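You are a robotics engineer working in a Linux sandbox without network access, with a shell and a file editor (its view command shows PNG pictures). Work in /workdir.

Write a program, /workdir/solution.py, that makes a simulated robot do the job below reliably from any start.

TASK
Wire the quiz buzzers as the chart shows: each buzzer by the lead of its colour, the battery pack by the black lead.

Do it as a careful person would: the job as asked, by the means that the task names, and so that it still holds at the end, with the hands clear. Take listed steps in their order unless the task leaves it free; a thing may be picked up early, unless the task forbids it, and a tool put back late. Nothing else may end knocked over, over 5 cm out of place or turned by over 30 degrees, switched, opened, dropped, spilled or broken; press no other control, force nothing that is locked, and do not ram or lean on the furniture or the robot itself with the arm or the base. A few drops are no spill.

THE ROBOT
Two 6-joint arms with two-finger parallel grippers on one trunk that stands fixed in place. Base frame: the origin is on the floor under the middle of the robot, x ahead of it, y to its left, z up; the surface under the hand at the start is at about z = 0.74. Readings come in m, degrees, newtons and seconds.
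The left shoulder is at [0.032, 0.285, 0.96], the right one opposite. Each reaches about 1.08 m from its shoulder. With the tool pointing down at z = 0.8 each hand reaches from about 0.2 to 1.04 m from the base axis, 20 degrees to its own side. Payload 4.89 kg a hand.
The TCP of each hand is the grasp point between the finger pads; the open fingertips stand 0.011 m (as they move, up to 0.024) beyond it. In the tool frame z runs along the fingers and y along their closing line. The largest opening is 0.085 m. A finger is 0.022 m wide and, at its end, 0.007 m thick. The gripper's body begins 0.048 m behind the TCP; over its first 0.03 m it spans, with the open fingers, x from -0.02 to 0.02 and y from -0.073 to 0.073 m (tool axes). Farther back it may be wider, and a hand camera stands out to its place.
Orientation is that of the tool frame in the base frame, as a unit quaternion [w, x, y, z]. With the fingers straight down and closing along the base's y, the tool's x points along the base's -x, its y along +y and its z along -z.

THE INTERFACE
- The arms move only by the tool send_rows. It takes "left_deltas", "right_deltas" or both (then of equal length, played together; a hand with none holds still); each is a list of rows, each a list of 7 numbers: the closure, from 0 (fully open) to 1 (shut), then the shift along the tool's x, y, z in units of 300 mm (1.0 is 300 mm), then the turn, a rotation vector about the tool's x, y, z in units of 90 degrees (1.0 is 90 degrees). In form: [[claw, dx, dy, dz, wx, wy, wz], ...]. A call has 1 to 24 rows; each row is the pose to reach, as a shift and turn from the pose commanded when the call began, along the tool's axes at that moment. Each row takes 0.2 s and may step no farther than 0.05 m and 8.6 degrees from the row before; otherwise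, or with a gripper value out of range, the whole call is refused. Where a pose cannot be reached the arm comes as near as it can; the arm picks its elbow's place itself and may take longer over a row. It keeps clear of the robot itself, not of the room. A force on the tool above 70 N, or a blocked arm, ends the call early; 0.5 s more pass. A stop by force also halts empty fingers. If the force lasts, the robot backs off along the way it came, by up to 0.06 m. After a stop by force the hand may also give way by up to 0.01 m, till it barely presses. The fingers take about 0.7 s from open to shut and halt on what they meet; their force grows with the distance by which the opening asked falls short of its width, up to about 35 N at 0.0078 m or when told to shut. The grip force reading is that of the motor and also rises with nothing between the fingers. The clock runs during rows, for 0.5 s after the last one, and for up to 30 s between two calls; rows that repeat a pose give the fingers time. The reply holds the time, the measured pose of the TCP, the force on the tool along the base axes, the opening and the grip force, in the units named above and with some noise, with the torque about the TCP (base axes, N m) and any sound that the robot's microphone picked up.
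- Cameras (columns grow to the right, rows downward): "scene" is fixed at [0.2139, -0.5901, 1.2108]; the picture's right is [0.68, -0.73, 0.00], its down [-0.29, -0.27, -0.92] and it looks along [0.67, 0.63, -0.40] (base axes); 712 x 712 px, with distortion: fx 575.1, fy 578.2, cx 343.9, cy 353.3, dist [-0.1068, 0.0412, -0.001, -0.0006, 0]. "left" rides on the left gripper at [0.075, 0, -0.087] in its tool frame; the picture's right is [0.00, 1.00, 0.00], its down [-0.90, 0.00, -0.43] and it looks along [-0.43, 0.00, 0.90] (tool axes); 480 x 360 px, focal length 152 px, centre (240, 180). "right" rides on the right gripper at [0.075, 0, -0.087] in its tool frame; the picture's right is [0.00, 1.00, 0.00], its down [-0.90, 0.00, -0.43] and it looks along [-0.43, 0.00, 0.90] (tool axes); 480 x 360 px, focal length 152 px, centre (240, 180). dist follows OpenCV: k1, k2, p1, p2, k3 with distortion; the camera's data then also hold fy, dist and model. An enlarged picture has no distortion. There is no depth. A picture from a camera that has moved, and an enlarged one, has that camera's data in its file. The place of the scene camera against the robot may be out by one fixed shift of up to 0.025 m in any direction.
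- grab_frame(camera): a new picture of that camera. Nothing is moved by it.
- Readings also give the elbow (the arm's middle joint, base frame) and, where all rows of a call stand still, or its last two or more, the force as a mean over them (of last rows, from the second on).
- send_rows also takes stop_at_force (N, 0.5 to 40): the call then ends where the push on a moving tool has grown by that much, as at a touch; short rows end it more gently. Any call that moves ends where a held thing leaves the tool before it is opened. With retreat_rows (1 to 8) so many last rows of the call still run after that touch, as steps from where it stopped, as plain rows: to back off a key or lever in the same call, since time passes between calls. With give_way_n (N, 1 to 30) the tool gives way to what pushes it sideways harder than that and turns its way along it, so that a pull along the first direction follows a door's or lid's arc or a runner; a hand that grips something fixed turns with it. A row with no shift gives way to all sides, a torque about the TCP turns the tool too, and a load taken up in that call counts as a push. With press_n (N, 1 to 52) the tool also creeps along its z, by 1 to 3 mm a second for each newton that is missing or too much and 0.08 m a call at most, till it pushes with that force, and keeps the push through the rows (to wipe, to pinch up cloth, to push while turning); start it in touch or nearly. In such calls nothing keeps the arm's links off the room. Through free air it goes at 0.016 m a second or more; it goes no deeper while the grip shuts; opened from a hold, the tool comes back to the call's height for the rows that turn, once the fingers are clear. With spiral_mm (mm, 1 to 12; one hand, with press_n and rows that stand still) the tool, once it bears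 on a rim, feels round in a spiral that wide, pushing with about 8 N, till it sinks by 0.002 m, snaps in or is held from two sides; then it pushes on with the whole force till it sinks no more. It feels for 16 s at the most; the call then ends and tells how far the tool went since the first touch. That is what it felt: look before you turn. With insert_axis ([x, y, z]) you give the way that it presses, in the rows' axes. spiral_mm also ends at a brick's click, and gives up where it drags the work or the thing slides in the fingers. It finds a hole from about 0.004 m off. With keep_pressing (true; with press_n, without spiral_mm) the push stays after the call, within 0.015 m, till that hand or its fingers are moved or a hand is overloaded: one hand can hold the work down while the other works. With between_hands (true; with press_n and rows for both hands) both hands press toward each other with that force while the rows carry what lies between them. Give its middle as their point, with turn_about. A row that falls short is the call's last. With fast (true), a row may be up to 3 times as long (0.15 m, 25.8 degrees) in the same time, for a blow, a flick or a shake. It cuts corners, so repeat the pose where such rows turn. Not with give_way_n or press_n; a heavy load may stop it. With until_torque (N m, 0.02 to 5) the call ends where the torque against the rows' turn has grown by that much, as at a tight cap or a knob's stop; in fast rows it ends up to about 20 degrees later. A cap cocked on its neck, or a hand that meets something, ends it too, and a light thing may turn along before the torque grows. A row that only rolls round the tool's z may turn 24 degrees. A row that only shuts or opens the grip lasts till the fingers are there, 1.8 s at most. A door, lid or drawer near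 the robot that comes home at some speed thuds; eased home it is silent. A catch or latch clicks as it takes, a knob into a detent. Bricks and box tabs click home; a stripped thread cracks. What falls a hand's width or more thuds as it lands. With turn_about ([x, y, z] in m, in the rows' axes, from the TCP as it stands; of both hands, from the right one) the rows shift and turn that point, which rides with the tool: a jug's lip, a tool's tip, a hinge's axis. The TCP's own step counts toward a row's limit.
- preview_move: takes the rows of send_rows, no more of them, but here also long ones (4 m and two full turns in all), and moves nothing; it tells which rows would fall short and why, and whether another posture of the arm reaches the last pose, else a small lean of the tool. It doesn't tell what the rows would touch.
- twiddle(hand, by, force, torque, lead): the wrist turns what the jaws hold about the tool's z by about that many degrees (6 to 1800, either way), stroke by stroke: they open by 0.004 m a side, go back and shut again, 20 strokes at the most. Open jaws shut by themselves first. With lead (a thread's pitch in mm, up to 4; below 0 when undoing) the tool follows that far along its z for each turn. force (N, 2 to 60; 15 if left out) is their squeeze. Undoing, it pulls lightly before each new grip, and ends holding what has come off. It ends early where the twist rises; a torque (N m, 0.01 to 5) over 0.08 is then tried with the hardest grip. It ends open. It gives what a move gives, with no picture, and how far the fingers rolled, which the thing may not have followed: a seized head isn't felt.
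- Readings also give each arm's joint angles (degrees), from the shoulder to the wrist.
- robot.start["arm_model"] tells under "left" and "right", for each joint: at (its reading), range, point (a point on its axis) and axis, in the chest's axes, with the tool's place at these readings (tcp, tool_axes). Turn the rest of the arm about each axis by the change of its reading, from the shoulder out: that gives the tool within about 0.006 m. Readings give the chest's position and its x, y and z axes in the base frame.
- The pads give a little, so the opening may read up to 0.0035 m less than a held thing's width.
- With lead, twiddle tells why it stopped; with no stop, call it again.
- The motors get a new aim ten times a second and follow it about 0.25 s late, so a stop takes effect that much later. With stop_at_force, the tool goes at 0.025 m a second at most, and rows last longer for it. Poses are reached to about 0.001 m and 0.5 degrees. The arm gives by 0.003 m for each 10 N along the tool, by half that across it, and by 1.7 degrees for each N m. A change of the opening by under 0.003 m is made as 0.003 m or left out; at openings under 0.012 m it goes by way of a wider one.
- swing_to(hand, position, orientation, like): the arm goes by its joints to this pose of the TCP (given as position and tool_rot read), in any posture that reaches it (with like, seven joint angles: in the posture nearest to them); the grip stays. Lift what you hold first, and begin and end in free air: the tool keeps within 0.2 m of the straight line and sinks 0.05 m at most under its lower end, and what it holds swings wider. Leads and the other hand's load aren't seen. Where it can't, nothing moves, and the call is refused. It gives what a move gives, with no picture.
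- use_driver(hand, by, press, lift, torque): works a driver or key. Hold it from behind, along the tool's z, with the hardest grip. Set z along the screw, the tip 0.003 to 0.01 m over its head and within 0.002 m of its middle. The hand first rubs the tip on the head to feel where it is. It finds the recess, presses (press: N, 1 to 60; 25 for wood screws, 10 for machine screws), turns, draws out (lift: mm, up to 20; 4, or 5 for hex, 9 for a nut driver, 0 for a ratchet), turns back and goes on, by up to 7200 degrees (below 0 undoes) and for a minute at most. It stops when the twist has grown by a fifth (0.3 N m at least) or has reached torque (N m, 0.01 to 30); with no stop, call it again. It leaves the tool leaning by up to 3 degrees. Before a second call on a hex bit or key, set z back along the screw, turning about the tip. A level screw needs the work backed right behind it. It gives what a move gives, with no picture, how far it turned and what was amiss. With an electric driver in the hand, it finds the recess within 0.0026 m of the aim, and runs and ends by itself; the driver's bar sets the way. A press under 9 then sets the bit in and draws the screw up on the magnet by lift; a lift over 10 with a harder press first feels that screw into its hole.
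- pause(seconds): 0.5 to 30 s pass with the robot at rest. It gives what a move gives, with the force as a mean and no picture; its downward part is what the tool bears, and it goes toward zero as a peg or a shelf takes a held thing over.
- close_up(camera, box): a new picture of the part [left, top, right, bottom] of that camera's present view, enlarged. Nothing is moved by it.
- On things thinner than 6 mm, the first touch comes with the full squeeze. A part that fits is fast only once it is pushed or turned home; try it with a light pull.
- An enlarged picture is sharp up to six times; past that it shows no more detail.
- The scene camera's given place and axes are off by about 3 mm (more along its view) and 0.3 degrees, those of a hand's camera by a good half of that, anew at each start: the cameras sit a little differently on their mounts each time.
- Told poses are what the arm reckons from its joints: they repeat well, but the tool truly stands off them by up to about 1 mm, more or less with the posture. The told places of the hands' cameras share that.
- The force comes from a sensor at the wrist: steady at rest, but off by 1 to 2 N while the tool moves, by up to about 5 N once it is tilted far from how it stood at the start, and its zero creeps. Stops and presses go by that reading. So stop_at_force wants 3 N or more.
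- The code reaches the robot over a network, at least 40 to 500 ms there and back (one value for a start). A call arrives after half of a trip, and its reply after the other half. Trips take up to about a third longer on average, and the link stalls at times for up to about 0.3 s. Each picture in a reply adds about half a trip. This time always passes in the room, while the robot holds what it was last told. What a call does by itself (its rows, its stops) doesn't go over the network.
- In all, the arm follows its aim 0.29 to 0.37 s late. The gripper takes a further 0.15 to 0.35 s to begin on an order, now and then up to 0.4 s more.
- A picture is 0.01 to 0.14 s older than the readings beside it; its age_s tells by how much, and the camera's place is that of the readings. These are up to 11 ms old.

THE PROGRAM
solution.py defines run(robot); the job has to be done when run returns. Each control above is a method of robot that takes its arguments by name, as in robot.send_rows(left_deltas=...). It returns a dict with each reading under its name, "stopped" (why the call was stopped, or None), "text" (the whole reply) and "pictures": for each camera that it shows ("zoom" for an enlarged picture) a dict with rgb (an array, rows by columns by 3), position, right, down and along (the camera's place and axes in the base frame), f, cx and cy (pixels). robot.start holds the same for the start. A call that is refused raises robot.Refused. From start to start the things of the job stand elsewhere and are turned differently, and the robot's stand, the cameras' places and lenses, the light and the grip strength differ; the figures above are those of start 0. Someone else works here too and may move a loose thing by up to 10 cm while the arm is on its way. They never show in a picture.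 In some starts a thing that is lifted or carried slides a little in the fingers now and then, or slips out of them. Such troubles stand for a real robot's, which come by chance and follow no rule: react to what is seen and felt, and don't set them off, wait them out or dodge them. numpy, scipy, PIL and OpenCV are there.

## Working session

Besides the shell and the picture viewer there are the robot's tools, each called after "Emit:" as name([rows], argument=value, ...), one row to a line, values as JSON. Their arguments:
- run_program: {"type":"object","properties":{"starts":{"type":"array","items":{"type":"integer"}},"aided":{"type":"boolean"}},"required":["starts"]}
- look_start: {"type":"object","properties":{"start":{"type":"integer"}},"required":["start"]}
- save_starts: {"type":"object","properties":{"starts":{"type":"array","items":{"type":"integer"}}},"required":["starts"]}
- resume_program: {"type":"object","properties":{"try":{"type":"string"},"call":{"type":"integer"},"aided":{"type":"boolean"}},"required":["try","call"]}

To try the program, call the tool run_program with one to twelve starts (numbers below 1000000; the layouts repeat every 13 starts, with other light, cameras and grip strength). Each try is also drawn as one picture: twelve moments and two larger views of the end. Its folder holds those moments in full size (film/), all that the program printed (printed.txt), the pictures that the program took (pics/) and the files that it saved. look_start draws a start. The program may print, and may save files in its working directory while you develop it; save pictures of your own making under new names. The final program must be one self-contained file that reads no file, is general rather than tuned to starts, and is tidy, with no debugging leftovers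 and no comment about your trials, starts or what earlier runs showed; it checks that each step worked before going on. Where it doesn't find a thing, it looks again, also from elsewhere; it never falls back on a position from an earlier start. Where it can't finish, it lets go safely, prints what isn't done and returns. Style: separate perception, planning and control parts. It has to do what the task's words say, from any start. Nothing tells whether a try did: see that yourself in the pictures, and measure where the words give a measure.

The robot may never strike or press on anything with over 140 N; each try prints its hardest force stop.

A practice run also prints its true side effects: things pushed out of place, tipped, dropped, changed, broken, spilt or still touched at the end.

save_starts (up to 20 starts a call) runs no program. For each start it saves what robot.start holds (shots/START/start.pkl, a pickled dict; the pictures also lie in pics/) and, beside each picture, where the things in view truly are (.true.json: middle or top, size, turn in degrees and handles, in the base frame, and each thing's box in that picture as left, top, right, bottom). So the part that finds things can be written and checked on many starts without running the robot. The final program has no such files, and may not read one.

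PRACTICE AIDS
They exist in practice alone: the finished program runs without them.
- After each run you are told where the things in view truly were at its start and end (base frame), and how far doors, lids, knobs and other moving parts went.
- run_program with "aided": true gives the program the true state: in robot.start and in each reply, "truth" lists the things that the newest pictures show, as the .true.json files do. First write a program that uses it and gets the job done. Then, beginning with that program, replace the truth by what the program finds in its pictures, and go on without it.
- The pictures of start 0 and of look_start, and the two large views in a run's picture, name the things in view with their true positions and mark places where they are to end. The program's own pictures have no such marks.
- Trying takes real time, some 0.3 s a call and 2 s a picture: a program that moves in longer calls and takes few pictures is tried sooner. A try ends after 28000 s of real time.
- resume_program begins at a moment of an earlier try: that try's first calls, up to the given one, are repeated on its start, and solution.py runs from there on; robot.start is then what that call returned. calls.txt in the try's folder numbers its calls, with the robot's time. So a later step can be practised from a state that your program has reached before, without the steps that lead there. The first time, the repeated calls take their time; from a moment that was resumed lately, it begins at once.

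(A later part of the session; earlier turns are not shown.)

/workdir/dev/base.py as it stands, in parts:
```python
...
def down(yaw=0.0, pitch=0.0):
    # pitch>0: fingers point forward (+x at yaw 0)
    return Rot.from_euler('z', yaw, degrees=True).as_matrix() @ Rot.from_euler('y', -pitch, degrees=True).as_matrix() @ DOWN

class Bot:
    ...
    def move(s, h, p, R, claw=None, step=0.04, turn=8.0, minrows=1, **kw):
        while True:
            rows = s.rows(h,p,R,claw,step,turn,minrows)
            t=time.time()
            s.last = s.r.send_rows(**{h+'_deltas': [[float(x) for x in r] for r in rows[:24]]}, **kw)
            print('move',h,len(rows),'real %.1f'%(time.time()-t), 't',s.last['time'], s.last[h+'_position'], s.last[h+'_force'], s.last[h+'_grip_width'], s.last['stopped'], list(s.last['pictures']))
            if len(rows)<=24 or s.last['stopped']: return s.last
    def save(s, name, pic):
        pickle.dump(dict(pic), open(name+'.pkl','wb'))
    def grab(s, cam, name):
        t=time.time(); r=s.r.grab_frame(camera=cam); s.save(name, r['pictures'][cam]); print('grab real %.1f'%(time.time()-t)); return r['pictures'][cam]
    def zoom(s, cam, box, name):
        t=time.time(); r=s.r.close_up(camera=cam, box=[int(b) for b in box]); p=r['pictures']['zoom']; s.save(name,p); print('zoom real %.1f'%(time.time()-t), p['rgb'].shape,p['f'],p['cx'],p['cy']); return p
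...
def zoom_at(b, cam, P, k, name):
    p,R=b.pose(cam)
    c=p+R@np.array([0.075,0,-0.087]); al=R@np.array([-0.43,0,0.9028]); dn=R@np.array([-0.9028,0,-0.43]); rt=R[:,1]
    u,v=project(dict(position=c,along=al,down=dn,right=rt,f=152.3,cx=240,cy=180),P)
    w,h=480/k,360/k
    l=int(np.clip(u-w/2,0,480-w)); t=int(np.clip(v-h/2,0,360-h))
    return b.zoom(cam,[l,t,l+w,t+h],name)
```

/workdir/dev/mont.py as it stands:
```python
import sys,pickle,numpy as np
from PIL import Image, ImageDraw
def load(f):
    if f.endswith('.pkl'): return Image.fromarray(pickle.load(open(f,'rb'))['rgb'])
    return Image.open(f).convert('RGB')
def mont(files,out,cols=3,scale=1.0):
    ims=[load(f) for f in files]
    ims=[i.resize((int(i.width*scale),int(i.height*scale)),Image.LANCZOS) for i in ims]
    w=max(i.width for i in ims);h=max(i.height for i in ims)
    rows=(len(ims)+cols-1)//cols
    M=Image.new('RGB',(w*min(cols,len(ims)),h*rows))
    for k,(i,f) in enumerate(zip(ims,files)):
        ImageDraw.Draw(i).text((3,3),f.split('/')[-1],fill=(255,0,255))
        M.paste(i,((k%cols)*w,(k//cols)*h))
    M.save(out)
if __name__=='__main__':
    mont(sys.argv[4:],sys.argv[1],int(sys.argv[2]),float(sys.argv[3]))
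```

```bash
cd /workdir/runs/004_start0; cut -c1-260 printed.txt | grep -v '^right\|^chest\|elbow' | head -50; python3 - <<'E'
import sys; sys.path.insert(0,'../../dev')
from mont import *
ims=[load(n+'.pkl') for n in 'g0 g1 f0 f1'.split()]
S=[load(n+'_scene.pkl').crop((80,200,400,440)).resize((480,360),Image.LANCZOS) for n in 'lift half turn front'.split()]
M=Image.new('RGB',(1920,720))
for k,i in enumerate(ims+S): M.paste(i,((k%4)*480,(k//4)*360))
M.save('../../tmp/a.png')
E
```

```text
move right 6 real 1.3 t 2.1 [0.5001, -0.3999, 1.0498] [0.3, 0.3, 0.9] 0.0853 None []
move left 12 real 2.1 t 5.6 [0.8466, 0.2285, 0.8996] [-0.7, -0.3, 0.0] 0.0343 None []
move left 11 real 2.4 t 8.9 [0.8473, 0.2284, 0.8206] [0.0, -0.3, 0.5] 0.0343 None []
time: 8.9
left_position: [0.8473, 0.2284, 0.8206]
left_tool_rot: [0.003, 1.0, 0.029, 0.001]
left_force: [0.0, -0.3, 0.5]
left_torque: [0.05, 0.0, -0.01]
left_grip_width: 0.0343
left_finger_force: 0.0
left_joint angles: [4.0, 52.7, 0.0, 60.6, 113.4, 89.6, -172.7]
left joints allow a turn about the tool's z of: [0.0, -340.0]
move left 4 real 1.1 t 10.7 [0.8474, 0.2283, 0.7655] [0.1, -0.3, 0.3] 0.0343 None []
zoom real 1.0 (360, 480, 3) 609.3 244.0 72.0
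move left 1 real 1.7 t 13.2 [0.847, 0.2289, 0.7662] [0.0, -0.1, 0.1] 0.016 None []
time: 13.2
left_position: [0.847, 0.2289, 0.7662]
left_tool_rot: [-0.003, 1.0, 0.025, 0.001]
left_force: [0.0, -0.1, 0.1]
left_torque: [0.02, -0.01, 0.0]
left_grip_width: 0.016
left_finger_force: 34.6
left_joint angles: [4.2, 56.4, 0.0, 62.0, 118.5, 90.3, -172.8]
left joints allow a turn about the tool's z of: [0.0, -340.0]
zoom real 0.9 (360, 480, 3) 609.3 240.0 76.0
move left 5 real 3.3 t 15.9 [0.8475, 0.2287, 0.8798] [0.1, -0.1, -0.5] 0.016 None []
    lift {'name': 'red lead', 'centre': [0.968, 0.281, 0.778], 'corners': [[1.034, 0.256, 0.764], [1.036, 0.322, 0.742], [0.866, 0.319, 0.748], [0.87, 0.23, 0.862]], 'top_z': 0.862}
    lift {'name': 'red plug', 'centre': [0.833, 0.316, 0.748], 'size': [0.016, 0.016, 0.07], 'yaw': 94.0, 'tilt': 90, 'foot_top_z': [0.74, 0.756]}
    lift {'name': 'red plug', 'centre': [0.837, 0.228, 0.862], 'size': [0.016, 0.016, 0.07], 'yaw': 93.0, 'tilt': 90, 'foot_top_z': [0.854, 0.87]}
move left 11 real 6.5 t 19.8 [0.7596, 0.2793, 0.8798] [0.1, -0.2, 0.1] 0.016 None []
    half {'name': 'red lead', 'centre': [0.873, 0.335, 0.78], 'corners': [[0.952, 0.35, 0.742], [0.767, 0.328, 0.854], [0.76, 0.302, 0.862], [0.949, 0.303, 0.751]], 'top_z': 0.862}
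    half {'name': 'red plug', 'centre': [0.795, 0.349, 0.748], 'size': [0.016, 0.016, 0.07], 'yaw': 117.0, 'tilt': 90, 'foot_top_z': [0.74, 0.756]}
    half {'name': 'red plug', 'centre': [0.76, 0.269, 0.862], 'size': [0.016, 0.016, 0.07], 'yaw': 180.0, 'tilt': 90, 'foot_top_z': [0.854, 0.87]}
move left 12 real 7.6 t 24.0 [0.6349, 0.329, 0.8803] [0.3, -0.1, 0.0] 0.016 None []
    turn {'name': 'red lead', 'centre': [0.751, 0.355, 0.795], 'corners': [[0.871, 0.355, 0.747], [0.863, 0.393, 0.742], [0.595, 0.342, 0.848], [0.595, 0.333, 0.858]], 'top_z': 0.862}
    turn {'name': 'red plug', 'centre': [0.791, 0.36, 0.748], 'size': [0.016, 0.016, 0.07], 'yaw': 133.0, 'tilt': 90, 'foot_top_z': [0.74, 0.756]}
    turn {'name': 'red plug', 'centre': [0.646, 0.329, 0.862], 'size': [0.016, 0.016, 0.07], 'yaw': -91.0, 'tilt': 90, 'foot_top_z': [0.854, 0.87]}
move left 4 real 3.1 t 26.4 [0.6351, 0.3285, 0.7964] [-0.3, -0.2, 0.0] 0.016 None []
move left 1 real 1.9 t 27.8 [0.6436, 0.3294, 0.7954] [-0.5, -0.2, 0.0] 0.016 None []
    front {'name': 'red lead', 'centre': [0.753, 0.356, 0.778], 'corners': [[0.867, 0.351, 0.748], [0.863, 0.393, 0.742], [0.602, 0.344, 0.769], [0.602, 0.332, 0.774]], 'top_z': 0.817}
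    front {'name': 'red plug', 'centre': [0.791, 0.36, 0.748], 'size': [0.016, 0.016, 0.07], 'yaw': 133.0, 'tilt': 90, 'foot_top_z': [0.74, 0.756]}
    front {'name': 'red plug', 'centre': [0.654, 0.329, 0.777], 'size': [0.016, 0.016, 0.07], 'yaw': -90.0, 'tilt': 90, 'foot_top_z': [0.769, 0.786]}
zoom real 0.9 (360, 480, 3) 914.0 246.0 -126.0
zoom real 0.9 (360, 480, 3) 457.0 243.0 27.0
move left 8 real 2.1 t 31.2 [0.645, 0.3293, 0.7956] [-0.8, -0.3, 0.5] 0.016 stopped in row 3 (left hand): the force on the tool changed by as much as was asked; the commanded pose now lies on the row's line, as far along as the tool got []
time: 31.2
left_position: [0.645, 0.3293, 0.7956]
left_tool_rot: [-0.002, -0.002, 1.0, -0.003]
left_force: [-0.8, -0.3, 0.5]
left_torque: [0.01, -0.03, -0.02]
```

View /workdir/tmp/a.png

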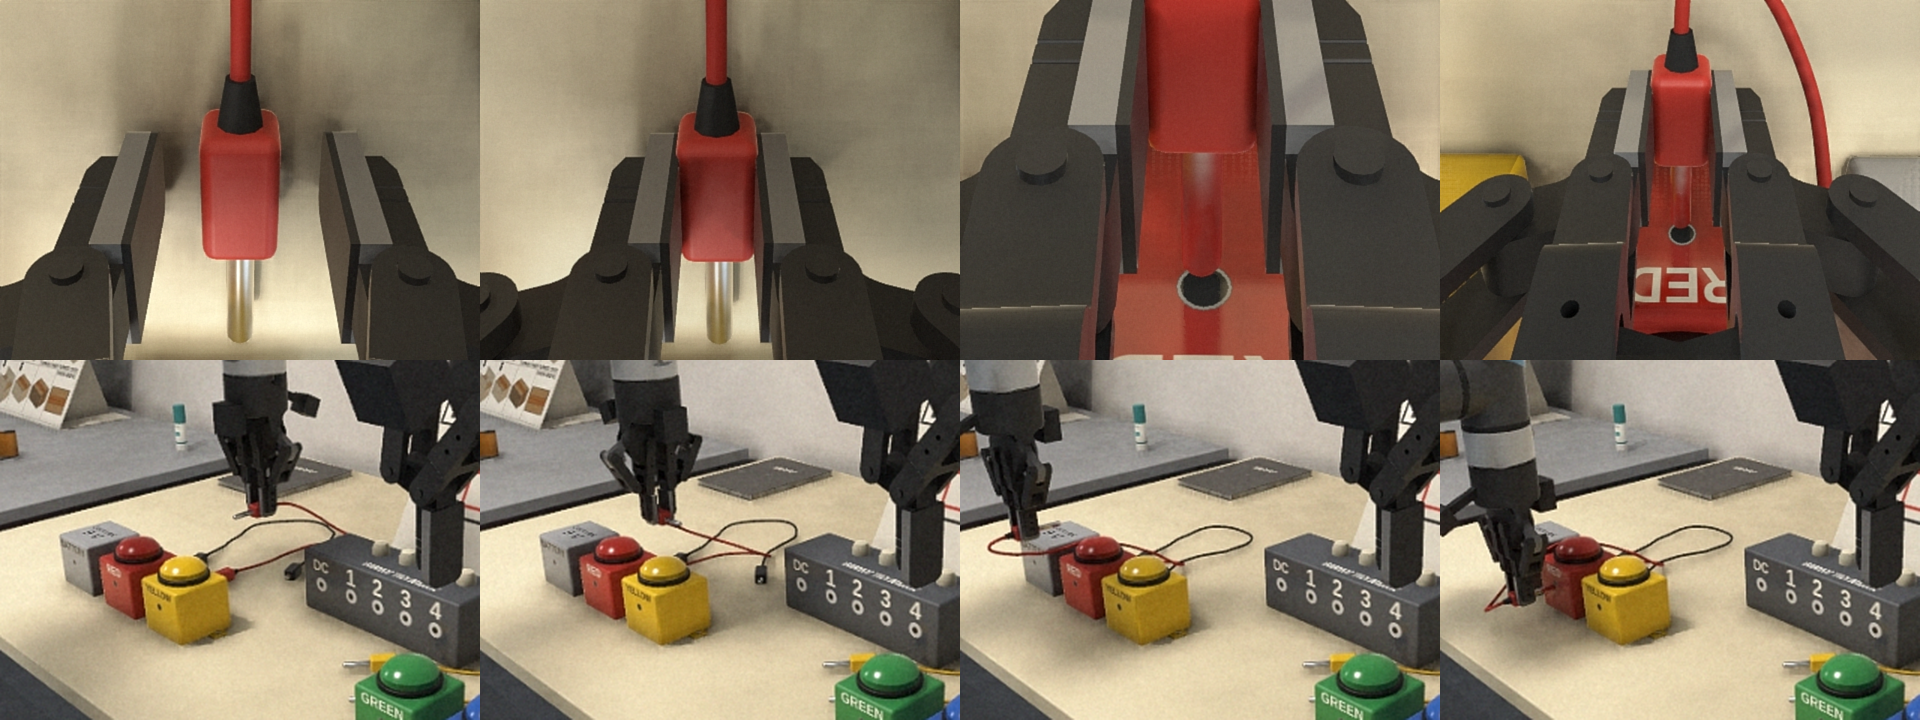

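```bash
cd /workdir; cat runs/004_start0/calls.txt | tail -8; cat dev/base.py > solution.py; cat >> solution.py <<'E'

def tr(b,name):
    r=b.r.grab_frame(camera='left')
    for t in r.get('truth',[]):
        if 'red plug' in t['name']: print('   ',name,t['centre'],t['yaw'],t['tilt'],t['foot_top_z'])
def run(robot):
    b=Bot(robot); b.claw['left']=1.0
    h='left'
    zoom_at(b,h,[0.68,0.329,0.778],6,'f2')
    b.last=robot.send_rows(left_deltas=[[1,0,0,0,0,0,0]]*3,press_n=20,spiral_mm=3,insert_axis=[-1,0,0])
    print('\n'.join(l for l in b.last['text'].split('\n') if not l.startswith(('right','chest'))))
    zoom_at(b,h,[0.68,0.329,0.778],4,'f3')
    tr(b,'a')
    b.last=robot.send_rows(left_deltas=[[1,0,0,0,0,0,0]]*6,press_n=30,insert_axis=[-1,0,0])
    print('\n'.join(l for l in b.last['text'].split('\n') if not l.startswith(('right','chest'))))
    zoom_at(b,h,[0.68,0.329,0.778],4,'f4')
    tr(b,'b')
E
```

```text
14 26.4 s send_rows
15 27.8 s send_rows
16 28.3 s grab_frame
17 28.9 s close_up
18 29.5 s close_up
19 31.2 s send_rows
20 31.6 s close_up
21 32.3 s grab_frame
```

Emit:
resume_program(try="004_start0", call=19, aided=true)

```text
start 0: the program ran to its end; ended at 43 s after 7 calls; force stops 0; side effects: quiz red lead b is still touched; picture: runs/005_start0/film.png
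truly, at the start (base frame, m): black lead middle [1.006, 0.385, 0.744]; black plug middle [0.852, 0.388, 0.748], turned 117.0 degrees; black plug middle [0.919, 0.26, 0.748], turned 116.0 degrees; red lead middle [0.975, 0.279, 0.743]; red plug middle [0.833, 0.316, 0.748], turned 93.0 degrees; red plug middle [0.837, 0.228, 0.748], turned 93.0 degrees; yellow lead middle [0.872, -0.139, 0.744]; yellow plug middle [0.808, -0.005, 0.748], turned 51.0 degrees; yellow plug middle [0.761, -0.063, 0.748], turned 51.0 degrees; green lead middle [1.033, -0.242, 0.744]; green plug middle [0.894, -0.248, 0.748], turned 108.0 degrees; green plug middle [0.917, -0.318, 0.748], turned 108.0 degrees; blue lead middle [0.906, -0.257, 0.743]; blue plug middle [0.765, -0.287, 0.748], turned 117.0 degrees; blue plug middle [0.799, -0.353, 0.748], turned 117.0 degrees
truly, at the end (base frame, m): black lead middle [0.937, 0.395, 0.746]; black plug middle [0.839, 0.408, 0.748], turned 118.0 degrees; red lead middle [0.768, 0.357, 0.774]; red plug middle [0.685, 0.33, 0.78], turned -90.0 degrees; yellow lead middle [0.872, -0.139, 0.744]; yellow plug middle [0.808, -0.005, 0.748], turned 51.0 degrees; green lead middle [1.033, -0.242, 0.744]; green plug middle [0.894, -0.248, 0.748], turned 108.0 degrees; green plug middle [0.917, -0.318, 0.748], turned 108.0 degrees; blue lead middle [0.906, -0.257, 0.743]; blue plug middle [0.765, -0.287, 0.748], turned 117.0 degrees; blue plug middle [0.799, -0.353, 0.748], turned 117.0 degrees
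zoom real 1.0 (360, 480, 3) 914.0 246.0 -168.0
time: 38.3
left_position: [0.6647, 0.3297, 0.7987]
left_tool_rot: [-0.01, 0.001, 1.0, 0.0]
left_force: [-2.7, 0.1, 0.0]
left_mean force: [-9.16, -0.11, 1.7]
left_torque: [0.0, -0.17, -0.02]
left_grip_width: 0.016
left_finger_force: 34.5
left_joint angles: [-4.1, 32.0, 0.0, 103.2, 134.1, 90.1, -4.2]
left_elbow: [0.285, 0.429, 1.321]
left joints allow a turn about the tool's z of: [170.0, -180.0]
the left tool went since the first touch: [0.0196, 0.0003, 0.0029]
stopped in row 3 (left hand): it sank and bears again, or is held from two sides; the commanded pose is now the measured one
zoom real 1.5 (360, 480, 3) 609.3 244.0 20.0
    a [0.791, 0.36, 0.748] 133.0 90 [0.74, 0.756]
    a [0.675, 0.33, 0.78] -90.0 89 [0.772, 0.789]
time: 41.8
left_position: [0.6752, 0.3295, 0.7985]
left_tool_rot: [-0.015, 0.001, 1.0, 0.0]
left_force: [-17.4, -0.5, 3.4]
left_mean force: [-13.94, 0.18, 2.75]
left_torque: [0.01, 0.01, -0.02]
left_grip_width: 0.016
left_finger_force: 34.5
left_joint angles: [-4.0, 33.2, 0.0, 100.8, 132.3, 90.1, -4.1]
left_elbow: [0.293, 0.4289, 1.315]
left joints allow a turn about the tool's z of: [170.0, -180.0]
heard: snap
zoom real 1.0 (360, 480, 3) 609.3 244.0 60.0
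    b [0.791, 0.36, 0.748] 133.0 90 [0.74, 0.756]
    b [0.685, 0.33, 0.78] -90.0 89 [0.772, 0.789]
```

```bash
cd /workdir; ls runs/004_start0/pics | head -20; cat > dev/collect.py <<'E'

def cam_tcp(c,R):
    return np.array(c)-R@np.array([0.075,0,-0.087])
def run(robot):
    b=Bot(robot)
    b.move('right',[0.5,-0.45,1.08],down(0,0))
    h='left'
    R=down(0,0); b.move(h,cam_tcp([0.79,0.35,1.10],R),R)
    b.grab(h,'L_over'); b.zoom(h,[120,20,360,200],'L_over2')
    R=down(0,25); b.move(h,cam_tcp([0.52,0.33,0.98],R),R)
    b.grab(h,'L_front'); zoom_at(b,h,[0.70,0.33,0.78],2,'L_front2')
    b.move(h,cam_tcp([0.68,0.05,0.99],R),R)
    b.grab(h,'L_unit'); zoom_at(b,h,[0.866,0.05,0.78],2.5,'L_unit2')
    R=down(0,65); b.move(h,cam_tcp([0.72,0.08,1.02],R),R)
    b.grab(h,'L_chart'); zoom_at(b,h,[1.18,0.02,0.89],2.5,'L_chart2')
    print(b.last['text'])
    b.move(h,[0.5,0.45,1.08],down(0,0))
    h='right'
    R=down(0,0); b.move(h,cam_tcp([0.79,-0.24,1.10],R),R)
    b.grab(h,'R_over'); b.zoom(h,[120,20,360,200],'R_over2')
    R=down(0,25); b.move(h,cam_tcp([0.52,-0.2,0.98],R),R)
    b.grab(h,'R_front'); zoom_at(b,h,[0.70,-0.2,0.78],2.5,'R_front2')
    R=down(150,0); b.move(h,[0.7,-0.25,1.05],down(80)); b.move(h,cam_tcp([0.90,-0.2,1.12],R),R)
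    b.grab(h,'R_back')
    r=robot.preview_move(right_deltas=[[0,0.1,0,0,0,0,0],[0,1.5,0,0,0,0,0]]); print(r['text'], list(r))
    r=robot.preview_move(right_deltas=[[0,0.1,0,0,0,0,0]]); print(r['text'], list(r))
    r=robot.preview_move(right_deltas=[[0,0,0,0,0,0,-1.0]]); print(r['text'], list(r))
E
cat dev/base.py dev/collect.py > solution.py
```

```text
000_left.json
000_left.png
000_right.json
000_right.png
000_scene.json
000_scene.png
007_zoom.json
007_zoom.png
009_zoom.json
009_zoom.png
012_scene.json
012_scene.png
014_scene.json
014_scene.png
016_scene.json
016_scene.png
019_scene.json
019_scene.png
020_zoom.json
020_zoom.png
```

Emit:
run_program(starts=[1,2,3,4,5,6,7,8,9,10,11,12])

```text
start 1: the program ran to its end; ended at 34 s after 26 calls; force stops 0; side effects: none; picture: runs/006_start1/film.png
truly, at the start (base frame, m): black lead middle [0.971, 0.427, 0.743]; black plug middle [0.838, 0.505, 0.748], turned 87.0 degrees; black plug middle [0.832, 0.361, 0.748], turned 87.0 degrees; red lead middle [0.902, 0.209, 0.743]; red plug middle [0.804, 0.191, 0.748], turned 87.0 degrees; red plug middle [0.799, 0.103, 0.748], turned 87.0 degrees; yellow lead middle [0.965, -0.125, 0.743]; yellow plug middle [0.822, -0.111, 0.748], turned 100.0 degrees; yellow plug middle [0.834, -0.184, 0.748], turned 99.0 degrees; green lead middle [0.964, -0.28, 0.744]; green plug middle [0.825, -0.242, 0.748], turned 89.0 degrees; green plug middle [0.824, -0.308, 0.748], turned 87.0 degrees; blue lead middle [0.92, -0.361, 0.743]; blue plug middle [0.776, -0.369, 0.748], turned 102.0 degrees; blue plug middle [0.8, -0.44, 0.748], turned 110.0 degrees
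truly, at the end (base frame, m): black lead middle [0.971, 0.427, 0.743]; black plug middle [0.838, 0.505, 0.748], turned 87.0 degrees; black plug middle [0.832, 0.361, 0.748], turned 87.0 degrees; red lead middle [0.902, 0.209, 0.743]; red plug middle [0.804, 0.191, 0.748], turned 87.0 degrees; red plug middle [0.799, 0.103, 0.748], turned 87.0 degrees; yellow lead middle [0.965, -0.125, 0.743]; yellow plug middle [0.822, -0.111, 0.748], turned 100.0 degrees; yellow plug middle [0.834, -0.184, 0.748], turned 99.0 degrees; green lead middle [0.964, -0.28, 0.744]; green plug middle [0.825, -0.242, 0.748], turned 89.0 degrees; green plug middle [0.824, -0.308, 0.748], turned 87.0 degrees; blue lead middle [0.92, -0.361, 0.743]; blue plug middle [0.776, -0.369, 0.748], turned 102.0 degrees; blue plug middle [0.8, -0.44, 0.748], turned 110.0 degrees
 1.0804] [-0.3, 1.3, 0.3] 0.0851 None []
move left 10 real 2.1 t 4.7 [0.8647, 0.35, 1.014] [-0.5, 0.0, 0.8] 0.0851 None []
grab real 0.8
zoom real 1.2 (360, 480, 3) 304.7 240.0 320.0
move left 7 real 1.9 t 7.6 [0.624, 0.3309, 0.9314] [1.2, -0.4, 1.1] 0.0851 None []
grab real 0.7
zoom real 0.8 (360, 480, 3) 304.7 242.0 226.0
move left 9 real 2.7 t 11.6 [0.7858, 0.0507, 0.9413] [1.1, -1.2, 1.2] 0.0851 None []
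grab real 1.2
zoom real 0.7 (360, 480, 3) 380.8 240.0 240.0
move left 6 real 2.4 t 15.1 [0.8304, 0.0783, 1.0514] [0.2, -1.3, 2.4] 0.0851 None []
grab real 0.7
zoom real 0.7 (360, 480, 3) 380.8 292.5 292.5
time: 15.1
left_position: [0.8304, 0.0783, 1.0514]
left_tool_rot: [0.537, -0.001, 0.843, 0.003]
left_force: [0.2, -1.3, 2.4]
left_torque: [0.04, 0.29, 0.15]
left_grip_width: 0.0851
left_finger_force: 0.1
left_joint angles: [20.0, 39.3, 0.0, 85.6, 188.5, 108.4, 8.6]
left_elbow: [0.3109, 0.321, 1.289]
right_position: [0.4998, -0.4498, 1.0802]
right_tool_rot: [0.0, 0.001, 1.0, 0.001]
right_force: [0.1, 0.1, 0.7]
right_torque: [-0.01, 0.01, -0.01]
right_grip_width: 0.0851
right_finger_force: 0.1
right_joint angles: [-21.6, -9.2, 0.0, 107.6, 98.4, 89.9, -21.6]
right_elbow: [-0.0011, -0.388, 1.3802]
left joints allow a turn about the tool's z of: [180.0, -160.0]
chest position: [0.0, 0.0, 0.9599]
chest axes: [[1.0, 0.0, 0.0], [0.0, 1.0, 0.0], [0.0, 0.0, 1.0]]
move left 13 real 3.4 t 19.2 [0.5005, 0.4499, 1.0792] [-0.3, -0.3, -0.1] 0.0851 None []
move right 11 real 4.6 t 23.0 [0.8641, -0.2398, 1.0142] [0.3, -0.2, -1.1] 0.0851 None []
grab real 0.7
zoom real 0.8 (360, 480, 3) 304.7 240.0 320.0
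move right 7 real 3.1 t 26.6 [0.6254, -0.2007, 0.9314] [-1.2, 0.6, 0.2] 0.0851 None []
grab real 1.2
zoom real 0.8 (360, 480, 3) 380.8 240.0 237.5
move right 11 real 3.3 t 30.2 [0.7002, -0.2502, 1.0495] [-0.8, 0.7, -0.5] 0.0851 None []
move right 9 real 2.2 t 32.8 [0.8349, -0.1628, 1.0332] [-0.8, 0.5, 0.3] 0.0851 None []
grab real 1.3
right hand would fall short: row 2 (row 2: joint 3 at its end (1 is at the shoulder); short by 0.378 m and 0.0 degrees; no clear posture reaches the last pose from here) ['stopped', 'text', 'right hand would fall short', 'pictures']
every row is in reach ['stopped', 'text', 'every row is in reach', 'pictures']
right hand would fall short: row 1 (row 1: joint 6 at its end (1 is at the shoulder); short by 0.002 m and 55.0 degrees; another posture of the arm reaches the last pose) ['stopped', 'text', 'right hand would fall short', 'pictures']

start 2: the program ran to its end; ended at 31 s after 26 calls; force stops 0; side effects: none; picture: runs/006_start2/film.png
truly, at the start (base frame, m): black lead middle [1.002, 0.461, 0.743]; black plug middle [0.863, 0.526, 0.748], turned 93.0 degrees; black plug middle [0.871, 0.383, 0.748], turned 93.0 degrees; red lead middle [0.937, 0.216, 0.743]; red plug middle [0.83, 0.234, 0.748], turned 75.0 degrees; red plug middle [0.807, 0.149, 0.748], turned 75.0 degrees; yellow lead middle [0.885, -0.138, 0.744]; yellow plug middle [0.795, -0.03, 0.748], turned 95.0 degrees; yellow plug middle [0.801, -0.103, 0.748], turned 95.0 degrees; green lead middle [1.007, -0.219, 0.743]; green plug middle [0.871, -0.172, 0.748], turned 86.0 degrees; green plug middle [0.865, -0.246, 0.748], turned 86.0 degrees; blue lead middle [0.956, -0.365, 0.743]; blue plug middle [0.814, -0.341, 0.748], turned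 95.0 degrees; blue plug middle [0.82, -0.414, 0.748], turned 95.0 degrees
truly, at the end (base frame, m): black lead middle [1.002, 0.461, 0.743]; black plug middle [0.863, 0.526, 0.748], turned 93.0 degrees; black plug middle [0.871, 0.383, 0.748], turned 93.0 degrees; red lead middle [0.937, 0.216, 0.743]; red plug middle [0.83, 0.234, 0.748], turned 75.0 degrees; red plug middle [0.807, 0.149, 0.748], turned 75.0 degrees; yellow lead middle [0.885, -0.138, 0.744]; yellow plug middle [0.795, -0.03, 0.748], turned 95.0 degrees; yellow plug middle [0.801, -0.103, 0.748], turned 95.0 degrees; green lead middle [1.007, -0.219, 0.743]; green plug middle [0.871, -0.172, 0.748], turned 86.0 degrees; green plug middle [0.865, -0.246, 0.748], turned 86.0 degrees; blue lead middle [0.956, -0.365, 0.743]; blue plug middle [0.814, -0.341, 0.748], turned 95.0 degrees; blue plug middle [0.82, -0.414, 0.748], turned 95.0 degrees
801] [0.1, 0.3, -0.1] 0.0851 None []
move left 10 real 2.5 t 4.7 [0.8654, 0.3503, 1.0117] [0.4, -0.4, -0.1] 0.0851 None []
grab real 0.6
zoom real 0.8 (360, 480, 3) 304.7 240.0 320.0
move left 7 real 3.1 t 7.6 [0.6246, 0.3303, 0.9338] [0.3, -1.2, -1.0] 0.0851 None []
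grab real 0.7
zoom real 0.7 (360, 480, 3) 304.7 242.0 228.0
move left 9 real 3.2 t 11.7 [0.7852, 0.0508, 0.9435] [0.2, -1.4, -0.9] 0.0851 None []
grab real 1.0
zoom real 0.6 (360, 480, 3) 380.8 242.5 242.5
move left 5 real 2.2 t 14.8 [0.8305, 0.0783, 1.0514] [0.0, -2.8, -2.5] 0.0851 None []
grab real 0.7
zoom real 0.5 (360, 480, 3) 380.8 287.5 292.5
time: 14.8
left_position: [0.8305, 0.0783, 1.0514]
left_tool_rot: [0.537, 0.001, 0.843, -0.001]
left_force: [0.0, -2.8, -2.5]
left_torque: [0.07, -0.35, 0.43]
left_grip_width: 0.0851
left_finger_force: 0.1
left_joint angles: [19.8, 39.3, 0.0, 85.7, 188.6, 107.8, 8.6]
left_elbow: [0.311, 0.3221, 1.2889]
right_position: [0.4999, -0.4498, 1.08]
right_tool_rot: [0.0, 0.0, 1.0, 0.0]
right_force: [0.1, 0.0, -0.3]
right_torque: [0.01, 0.02, 0.0]
right_grip_width: 0.0851
right_finger_force: 0.0
right_joint angles: [-21.6, -9.2, 0.0, 107.6, 98.4, 90.0, -21.6]
right_elbow: [-0.0001, -0.3889, 1.3799]
left joints allow a turn about the tool's z of: [180.0, -160.0]
chest position: [-0.0001, -0.0001, 0.9601]
chest axes: [[1.0, 0.0, 0.0], [0.0, 1.0, 0.0], [0.0, 0.0, 1.0]]
move left 13 real 2.9 t 18.7 [0.4987, 0.4498, 1.0798] [-0.3, 0.4, 0.0] 0.0851 None []
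move right 11 real 3.6 t 21.9 [0.8649, -0.2403, 1.012] [0.0, -0.6, 0.1] 0.0851 None []
grab real 0.9
zoom real 0.7 (360, 480, 3) 304.7 240.0 320.0
move right 7 real 1.8 t 24.5 [0.6244, -0.2, 0.9331] [1.2, 1.7, 0.0] 0.0851 None []
grab real 1.2
zoom real 0.6 (360, 480, 3) 380.8 242.5 240.0
move right 11 real 2.4 t 27.9 [0.7008, -0.2496, 1.0503] [-0.2, 0.1, -0.1] 0.0851 None []
move right 9 real 1.7 t 30.5 [0.8353, -0.1619, 1.0332] [0.0, -0.6, 0.2] 0.0851 None []
grab real 1.0
right hand would fall short: row 2 (row 2: joint 3 at its end (1 is at the shoulder); short by 0.378 m and 0.0 degrees; no clear posture reaches the last pose from here) ['stopped', 'text', 'right hand would fall short', 'pictures']
every row is in reach ['stopped', 'text', 'every row is in reach', 'pictures']
right hand would fall short: row 1 (row 1: joint 6 at its end (1 is at the shoulder); short by 0.002 m and 55.0 degrees; another posture of the arm reaches the last pose) ['stopped', 'text', 'right hand would fall short', 'pictures']

start 3: the program ran to its end; ended at 34 s after 26 calls; force stops 0; side effects: none; picture: runs/006_start3/film.png
truly, at the start (base frame, m): black lead middle [0.954, 0.39, 0.743]; black plug middle [0.84, 0.493, 0.748], turned 76.0 degrees; black plug middle [0.805, 0.353, 0.748], turned 76.0 degrees; red lead middle [0.94, 0.238, 0.743]; red plug middle [0.801, 0.261, 0.748], turned 91.0 degrees; red plug middle [0.803, 0.173, 0.748], turned 91.0 degrees; yellow lead middle [1.031, -0.158, 0.743]; yellow plug middle [0.908, -0.117, 0.748], turned 78.0 degrees; yellow plug middle [0.893, -0.19, 0.748], turned 78.0 degrees; green lead middle [0.972, -0.259, 0.743]; green plug middle [0.829, -0.239, 0.748], turned 97.0 degrees; green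 plug middle [0.838, -0.313, 0.748], turned 97.0 degrees; blue lead middle [0.877, -0.389, 0.743]; blue plug middle [0.732, -0.381, 0.748], turned 102.0 degrees; blue plug middle [0.747, -0.454, 0.748], turned 102.0 degrees
truly, at the end (base frame, m): black lead middle [0.954, 0.39, 0.743]; black plug middle [0.84, 0.493, 0.748], turned 76.0 degrees; black plug middle [0.805, 0.353, 0.748], turned 76.0 degrees; red lead middle [0.94, 0.238, 0.743]; red plug middle [0.801, 0.261, 0.748], turned 91.0 degrees; red plug middle [0.803, 0.173, 0.748], turned 91.0 degrees; yellow lead middle [1.031, -0.158, 0.743]; yellow plug middle [0.908, -0.117, 0.748], turned 78.0 degrees; yellow plug middle [0.893, -0.19, 0.748], turned 78.0 degrees; green lead middle [0.972, -0.259, 0.743]; green plug middle [0.829, -0.239, 0.748], turned 97.0 degrees; green plug middle [0.838, -0.313, 0.748], turned 97.0 degrees; blue lead middle [0.877, -0.389, 0.743]; blue plug middle [0.732, -0.381, 0.748], turned 102.0 degrees; blue plug middle [0.747, -0.454, 0.748], turned 102.0 degrees; wiring chart middle [1.188, -0.05, 0.873], turned -87.0 degrees
9, 1.0795] [0.1, -0.3, 0.2] 0.0853 None []
move left 7 real 2.6 t 4.2 [0.8653, 0.3499, 1.0138] [-0.2, 0.1, 0.0] 0.0853 None []
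grab real 0.7
zoom real 0.8 (360, 480, 3) 304.7 240.0 320.0
move left 7 real 1.9 t 6.8 [0.6242, 0.3289, 0.9311] [0.8, 1.4, -1.2] 0.0853 None []
grab real 0.9
zoom real 0.6 (360, 480, 3) 304.7 240.0 226.0
move left 9 real 3.5 t 10.8 [0.7864, 0.0511, 0.9424] [0.5, 1.4, -1.1] 0.0853 None []
grab real 0.8
zoom real 0.7 (360, 480, 3) 380.8 242.5 242.5
move left 6 real 2.6 t 14.2 [0.8303, 0.0796, 1.0507] [2.0, 2.1, -2.9] 0.0853 None []
grab real 1.1
zoom real 0.7 (360, 480, 3) 380.8 290.0 290.0
time: 14.2
left_position: [0.8303, 0.0796, 1.0507]
left_tool_rot: [0.536, -0.002, 0.844, -0.002]
left_force: [2.0, 2.1, -2.9]
left_torque: [-0.06, -0.18, -0.3]
left_grip_width: 0.0853
left_finger_force: 0.1
left_joint angles: [19.8, 39.2, 0.0, 85.9, 188.7, 107.8, 9.0]
left_elbow: [0.31, 0.323, 1.2892]
right_position: [0.4999, -0.4496, 1.0795]
right_tool_rot: [0.0, 0.0, 1.0, 0.0]
right_force: [0.2, -0.9, -0.2]
right_torque: [0.11, 0.02, -0.01]
right_grip_width: 0.0853
right_finger_force: 0.0
right_joint angles: [-21.6, -9.2, 0.0, 107.7, 98.5, 90.0, -21.5]
right_elbow: [-0.0, -0.389, 1.3802]
left joints allow a turn about the tool's z of: [180.0, -160.0]
chest position: [0.0001, -0.0, 0.96]
chest axes: [[1.0, 0.0, 0.0], [0.0, 1.0, 0.0], [0.0, 0.0, 1.0]]
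move left 13 real 3.3 t 18.0 [0.5004, 0.45, 1.0817] [0.2, -0.5, 0.1] 0.0853 None []
move right 11 real 3.0 t 21.9 [0.8645, -0.241, 1.0136] [-0.2, -0.6, -0.1] 0.0853 None []
grab real 1.0
zoom real 0.6 (360, 480, 3) 304.7 240.0 320.0
move right 7 real 2.9 t 25.5 [0.6264, -0.199, 0.9324] [-0.1, -0.2, -2.9] 0.0853 None []
grab real 0.6
zoom real 0.8 (360, 480, 3) 380.8 242.5 240.0
move right 11 real 2.8 t 29.3 [0.6997, -0.2504, 1.0495] [0.2, 0.3, -0.9] 0.0853 None []
move right 9 real 2.7 t 32.8 [0.8351, -0.1631, 1.0344] [-0.3, -0.4, 0.0] 0.0853 None []
grab real 0.6
right hand would fall short: row 2 (row 2: joint 3 at its end (1 is at the shoulder); short by 0.378 m and 0.0 degrees; no clear posture reaches the last pose from here) ['stopped', 'text', 'right hand would fall short', 'pictures']
every row is in reach ['stopped', 'text', 'every row is in reach', 'pictures']
right hand would fall short: row 1 (row 1: joint 6 at its end (1 is at the shoulder); short by 0.002 m and 55.0 degrees; another posture of the arm reaches the last pose) ['stopped', 'text', 'right hand would fall short', 'pictures']

start 4: the program ran to its end; ended at 29 s after 26 calls; force stops 0; side effects: none; picture: runs/006_start4/film.png
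truly, at the start (base frame, m): black lead middle [0.992, 0.489, 0.743]; black plug middle [0.848, 0.542, 0.748], turned 98.0 degrees; black plug middle [0.868, 0.399, 0.748], turned 98.0 degrees; red lead middle [0.916, 0.215, 0.743]; red plug middle [0.805, 0.216, 0.748], turned 83.0 degrees; red plug middle [0.794, 0.128, 0.748], turned 83.0 degrees; yellow lead middle [0.9, -0.043, 0.782]; yellow plug middle [0.816, -0.082, 0.748], turned 108.0 degrees; yellow plug middle [0.839, -0.153, 0.748], turned 108.0 degrees; green lead middle [1.022, -0.219, 0.743]; green plug middle [0.882, -0.251, 0.748], turned 118.0 degrees; green plug middle [0.916, -0.316, 0.748], turned 118.0 degrees; blue lead middle [0.918, -0.371, 0.743]; blue plug middle [0.773, -0.381, 0.748], turned 112.0 degrees; blue plug middle [0.8, -0.45, 0.748], turned 112.0 degrees
truly, at the end (base frame, m): black lead middle [0.992, 0.489, 0.743]; black plug middle [0.848, 0.542, 0.748], turned 98.0 degrees; black plug middle [0.868, 0.399, 0.748], turned 98.0 degrees; red lead middle [0.916, 0.215, 0.743]; red plug middle [0.805, 0.216, 0.748], turned 83.0 degrees; red plug middle [0.794, 0.128, 0.748], turned 83.0 degrees; yellow lead middle [0.9, -0.043, 0.782]; yellow plug middle [0.816, -0.082, 0.748], turned 108.0 degrees; yellow plug middle [0.839, -0.153, 0.748], turned 108.0 degrees; green lead middle [1.022, -0.219, 0.743]; green plug middle [0.882, -0.251, 0.748], turned 118.0 degrees; green plug middle [0.916, -0.316, 0.748], turned 118.0 degrees; blue lead middle [0.918, -0.371, 0.743]; blue plug middle [0.773, -0.381, 0.748], turned 112.0 degrees; blue plug middle [0.8, -0.45, 0.748], turned 112.0 degrees
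01, -0.4506, 1.08] [-0.8, 0.6, 0.1] 0.085 None []
move left 10 real 1.6 t 4.6 [0.8645, 0.3503, 1.0134] [-0.3, 0.4, -0.1] 0.085 None []
grab real 0.8
zoom real 0.7 (360, 480, 3) 304.7 240.0 320.0
move left 7 real 1.5 t 7.0 [0.6248, 0.3301, 0.9325] [0.8, -0.3, 1.2] 0.085 None []
grab real 1.1
zoom real 0.6 (360, 480, 3) 304.7 242.0 226.0
move left 9 real 2.7 t 9.8 [0.7855, 0.0494, 0.9421] [0.4, -0.1, 0.9] 0.085 None []
grab real 0.6
zoom real 0.5 (360, 480, 3) 380.8 242.5 240.0
move left 6 real 1.7 t 12.0 [0.8302, 0.0819, 1.0509] [-0.2, -1.0, 1.8] 0.085 None []
grab real 1.0
zoom real 0.6 (360, 480, 3) 380.8 292.5 292.5
time: 12.0
left_position: [0.8302, 0.0819, 1.0509]
left_tool_rot: [0.537, -0.001, 0.844, -0.003]
left_force: [-0.2, -1.0, 1.8]
left_torque: [0.11, 0.24, 0.24]
left_grip_width: 0.085
left_finger_force: 0.0
left_joint angles: [19.5, 39.0, 0.0, 86.3, 189.0, 107.3, 8.8]
left_elbow: [0.3101, 0.324, 1.2899]
right_position: [0.5003, -0.4501, 1.0799]
right_tool_rot: [0.0, 0.001, 1.0, 0.0]
right_force: [1.0, 0.0, -0.7]
right_torque: [-0.01, 0.15, 0.0]
right_grip_width: 0.085
right_finger_force: 0.1
right_joint angles: [-21.6, -9.1, 0.0, 107.6, 98.4, 90.0, -21.5]
right_elbow: [-0.0001, -0.3889, 1.38]
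left joints allow a turn about the tool's z of: [180.0, -160.0]
chest position: [0.0001, -0.0, 0.9599]
chest axes: [[1.0, 0.0, 0.0], [0.0, 1.0, 0.0], [0.0, 0.0, 1.0]]
move left 13 real 2.7 t 15.6 [0.4989, 0.4476, 1.0801] [0.1, 0.0, 0.1] 0.085 None []
move right 11 real 2.9 t 19.4 [0.8643, -0.2405, 1.0135] [0.4, 0.4, 0.0] 0.085 None []
grab real 1.1
zoom real 0.5 (360, 480, 3) 304.7 240.0 320.0
move right 7 real 2.9 t 22.6 [0.6247, -0.2001, 0.9316] [0.2, 0.0, -0.2] 0.085 None []
grab real 0.5
zoom real 0.5 (360, 480, 3) 380.8 240.0 237.5
move right 11 real 1.7 t 25.8 [0.6993, -0.2496, 1.0499] [-0.1, 0.5, -0.2] 0.085 None []
move right 9 real 2.3 t 28.4 [0.8361, -0.1634, 1.0332] [0.5, 0.3, -0.6] 0.085 None []
grab real 0.5
right hand would fall short: row 2 (row 2: joint 3 at its end (1 is at the shoulder); short by 0.38 m and 0.0 degrees; no clear posture reaches the last pose from here) ['stopped', 'text', 'right hand would fall short', 'pictures']
every row is in reach ['stopped', 'text', 'every row is in reach', 'pictures']
right hand would fall short: row 1 (row 1: joint 6 at its end (1 is at the shoulder); short by 0.002 m and 55.0 degrees; another posture of the arm reaches the last pose) ['stopped', 'text', 'right hand would fall short', 'pictures']

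start 5: the program ran to its end; ended at 29 s after 26 calls; force stops 0; side effects: none; picture: runs/006_start5/film.png
truly, at the start (base frame, m): black lead middle [0.991, 0.481, 0.743]; black plug middle [0.838, 0.487, 0.748], turned 116.0 degrees; black plug middle [0.9, 0.358, 0.748], turned 116.0 degrees; red lead middle [0.974, 0.227, 0.743]; red plug middle [0.846, 0.297, 0.748], turned 76.0 degrees; red plug middle [0.825, 0.212, 0.748], turned 76.0 degrees; yellow lead middle [0.919, -0.143, 0.743]; yellow plug middle [0.809, -0.119, 0.748], turned 74.0 degrees; green lead middle [0.952, -0.285, 0.743]; green plug middle [0.819, -0.227, 0.748], turned 82.0 degrees; green plug middle [0.809, -0.301, 0.748], turned 81.0 degrees; blue lead middle [0.855, -0.357, 0.743]; blue plug middle [0.722, -0.293, 0.748], turned 86.0 degrees; blue plug middle [0.716, -0.367, 0.748], turned 86.0 degrees
truly, at the end (base frame, m): black lead middle [0.991, 0.481, 0.743]; black plug middle [0.838, 0.487, 0.748], turned 116.0 degrees; black plug middle [0.9, 0.358, 0.748], turned 116.0 degrees; red lead middle [0.974, 0.227, 0.743]; red plug middle [0.846, 0.297, 0.748], turned 76.0 degrees; red plug middle [0.825, 0.212, 0.748], turned 76.0 degrees; yellow lead middle [0.919, -0.143, 0.743]; yellow plug middle [0.791, -0.064, 0.748], turned 82.0 degrees; yellow plug middle [0.809, -0.119, 0.748], turned 74.0 degrees; green lead middle [0.952, -0.285, 0.743]; green plug middle [0.819, -0.227, 0.748], turned 82.0 degrees; green plug middle [0.809, -0.301, 0.748], turned 81.0 degrees; blue lead middle [0.855, -0.357, 0.743]; blue plug middle [0.722, -0.293, 0.748], turned 86.0 degrees; blue plug middle [0.716, -0.367, 0.748], turned 86.0 degrees
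95, 1.0804] [-0.1, 0.0, -0.4] 0.0851 None []
move left 10 real 2.6 t 4.6 [0.8649, 0.3509, 1.012] [-0.1, -0.2, 0.0] 0.0851 None []
grab real 0.6
zoom real 0.5 (360, 480, 3) 304.7 240.0 320.0
move left 7 real 3.8 t 7.0 [0.6245, 0.3297, 0.9334] [0.7, -0.1, 0.6] 0.0851 None []
grab real 1.4
zoom real 0.6 (360, 480, 3) 304.7 240.0 228.0
move left 9 real 2.9 t 10.7 [0.7857, 0.051, 0.9408] [0.5, 0.3, -0.2] 0.0851 None []
grab real 0.6
zoom real 0.6 (360, 480, 3) 380.8 245.0 240.0
move left 6 real 2.4 t 13.8 [0.8313, 0.079, 1.0516] [0.6, -0.4, -0.8] 0.0851 None []
grab real 1.0
zoom real 0.5 (360, 480, 3) 380.8 287.5 292.5
time: 13.8
left_position: [0.8313, 0.079, 1.0516]
left_tool_rot: [0.536, 0.002, 0.844, -0.002]
left_force: [0.6, -0.4, -0.8]
left_torque: [0.0, -0.04, 0.07]
left_grip_width: 0.0851
left_finger_force: 0.0
left_joint angles: [19.7, 39.2, 0.0, 85.8, 188.5, 107.5, 8.6]
left_elbow: [0.3099, 0.323, 1.289]
right_position: [0.5, -0.4495, 1.0803]
right_tool_rot: [0.001, -0.001, 1.0, 0.0]
right_force: [0.1, -0.1, 0.2]
right_torque: [-0.02, 0.03, 0.0]
right_grip_width: 0.0851
right_finger_force: 0.0
right_joint angles: [-21.6, -9.2, 0.0, 107.6, 98.5, 90.0, -21.6]
right_elbow: [-0.001, -0.3881, 1.379]
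left joints allow a turn about the tool's z of: [180.0, -160.0]
chest position: [-0.0001, 0.0, 0.96]
chest axes: [[1.0, 0.0, 0.0], [0.0, 1.0, 0.0], [0.0, 0.0, 1.0]]
move left 13 real 2.8 t 17.4 [0.4976, 0.449, 1.0785] [0.4, 0.1, -0.5] 0.0851 None []
move right 11 real 2.3 t 20.3 [0.8649, -0.2407, 1.0122] [0.4, -0.1, 0.2] 0.0851 None []
grab real 1.0
zoom real 0.5 (360, 480, 3) 304.7 240.0 320.0
move right 7 real 2.6 t 22.7 [0.6249, -0.1993, 0.9337] [1.3, 0.0, 0.0] 0.0851 None []
grab real 0.6
zoom real 0.6 (360, 480, 3) 380.8 242.5 240.0
move right 11 real 3.4 t 25.8 [0.7002, -0.2495, 1.0493] [-0.1, 0.1, 0.0] 0.0851 None []
move right 9 real 2.8 t 28.4 [0.8353, -0.1631, 1.0332] [0.0, -0.1, -0.3] 0.0851 None []
grab real 0.6
right hand would fall short: row 2 (row 2: joint 3 at its end (1 is at the shoulder); short by 0.379 m and 0.0 degrees; no clear posture reaches the last pose from here) ['stopped', 'text', 'right hand would fall short', 'pictures']
every row is in reach ['stopped', 'text', 'every row is in reach', 'pictures']
right hand would fall short: row 1 (row 1: joint 6 at its end (1 is at the shoulder); short by 0.002 m and 55.0 degrees; another posture of the arm reaches the last pose) ['stopped', 'text', 'right hand would fall short', 'pictures']

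start 6: the program ran to its end; ended at 35 s after 26 calls; force stops 0; side effects: none; picture: runs/006_start6/film.png
truly, at the start (base frame, m): black lead middle [0.923, 0.488, 0.743]; black plug middle [0.776, 0.531, 0.748], turned 102.0 degrees; black plug middle [0.806, 0.39, 0.748], turned 102.0 degrees; red lead middle [1.008, 0.293, 0.743]; red plug middle [0.861, 0.303, 0.748], turned 103.0 degrees; red plug middle [0.881, 0.218, 0.748], turned 103.0 degrees; yellow lead middle [0.826, -0.031, 0.744]; yellow plug middle [0.826, -0.063, 0.748], turned 127.0 degrees; yellow plug middle [0.87, -0.122, 0.748], turned 127.0 degrees; green lead middle [1.042, -0.271, 0.743]; green plug middle [0.903, -0.239, 0.748], turned 96.0 degrees; green plug middle [0.911, -0.313, 0.748], turned 96.0 degrees; blue lead middle [0.978, -0.47, 0.743]; blue plug middle [0.864, -0.381, 0.748], turned 67.0 degrees; blue plug middle [0.835, -0.449, 0.748], turned 67.0 degrees
truly, at the end (base frame, m): black lead middle [0.923, 0.488, 0.743]; black plug middle [0.776, 0.531, 0.748], turned 102.0 degrees; black plug middle [0.806, 0.39, 0.748], turned 102.0 degrees; red lead middle [1.008, 0.293, 0.743]; red plug middle [0.861, 0.303, 0.748], turned 103.0 degrees; red plug middle [0.881, 0.218, 0.748], turned 103.0 degrees; yellow lead middle [0.826, -0.031, 0.744]; yellow plug middle [0.826, -0.063, 0.748], turned 127.0 degrees; yellow plug middle [0.87, -0.122, 0.748], turned 127.0 degrees; green lead middle [1.042, -0.271, 0.743]; green plug middle [0.903, -0.239, 0.748], turned 96.0 degrees; green plug middle [0.911, -0.313, 0.748], turned 96.0 degrees; blue lead middle [0.978, -0.47, 0.743]; blue plug middle [0.864, -0.381, 0.748], turned 67.0 degrees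; blue plug middle [0.835, -0.449, 0.748], turned 67.0 degrees; wiring chart middle [1.198, -0.079, 0.873], turned -85.0 degrees
8] [-0.1, 0.2, 0.0] 0.0851 None []
move left 8 real 1.9 t 5.0 [0.8651, 0.35, 1.0135] [0.2, 0.1, 0.7] 0.0851 None []
grab real 1.3
zoom real 1.5 (360, 480, 3) 304.7 240.0 320.0
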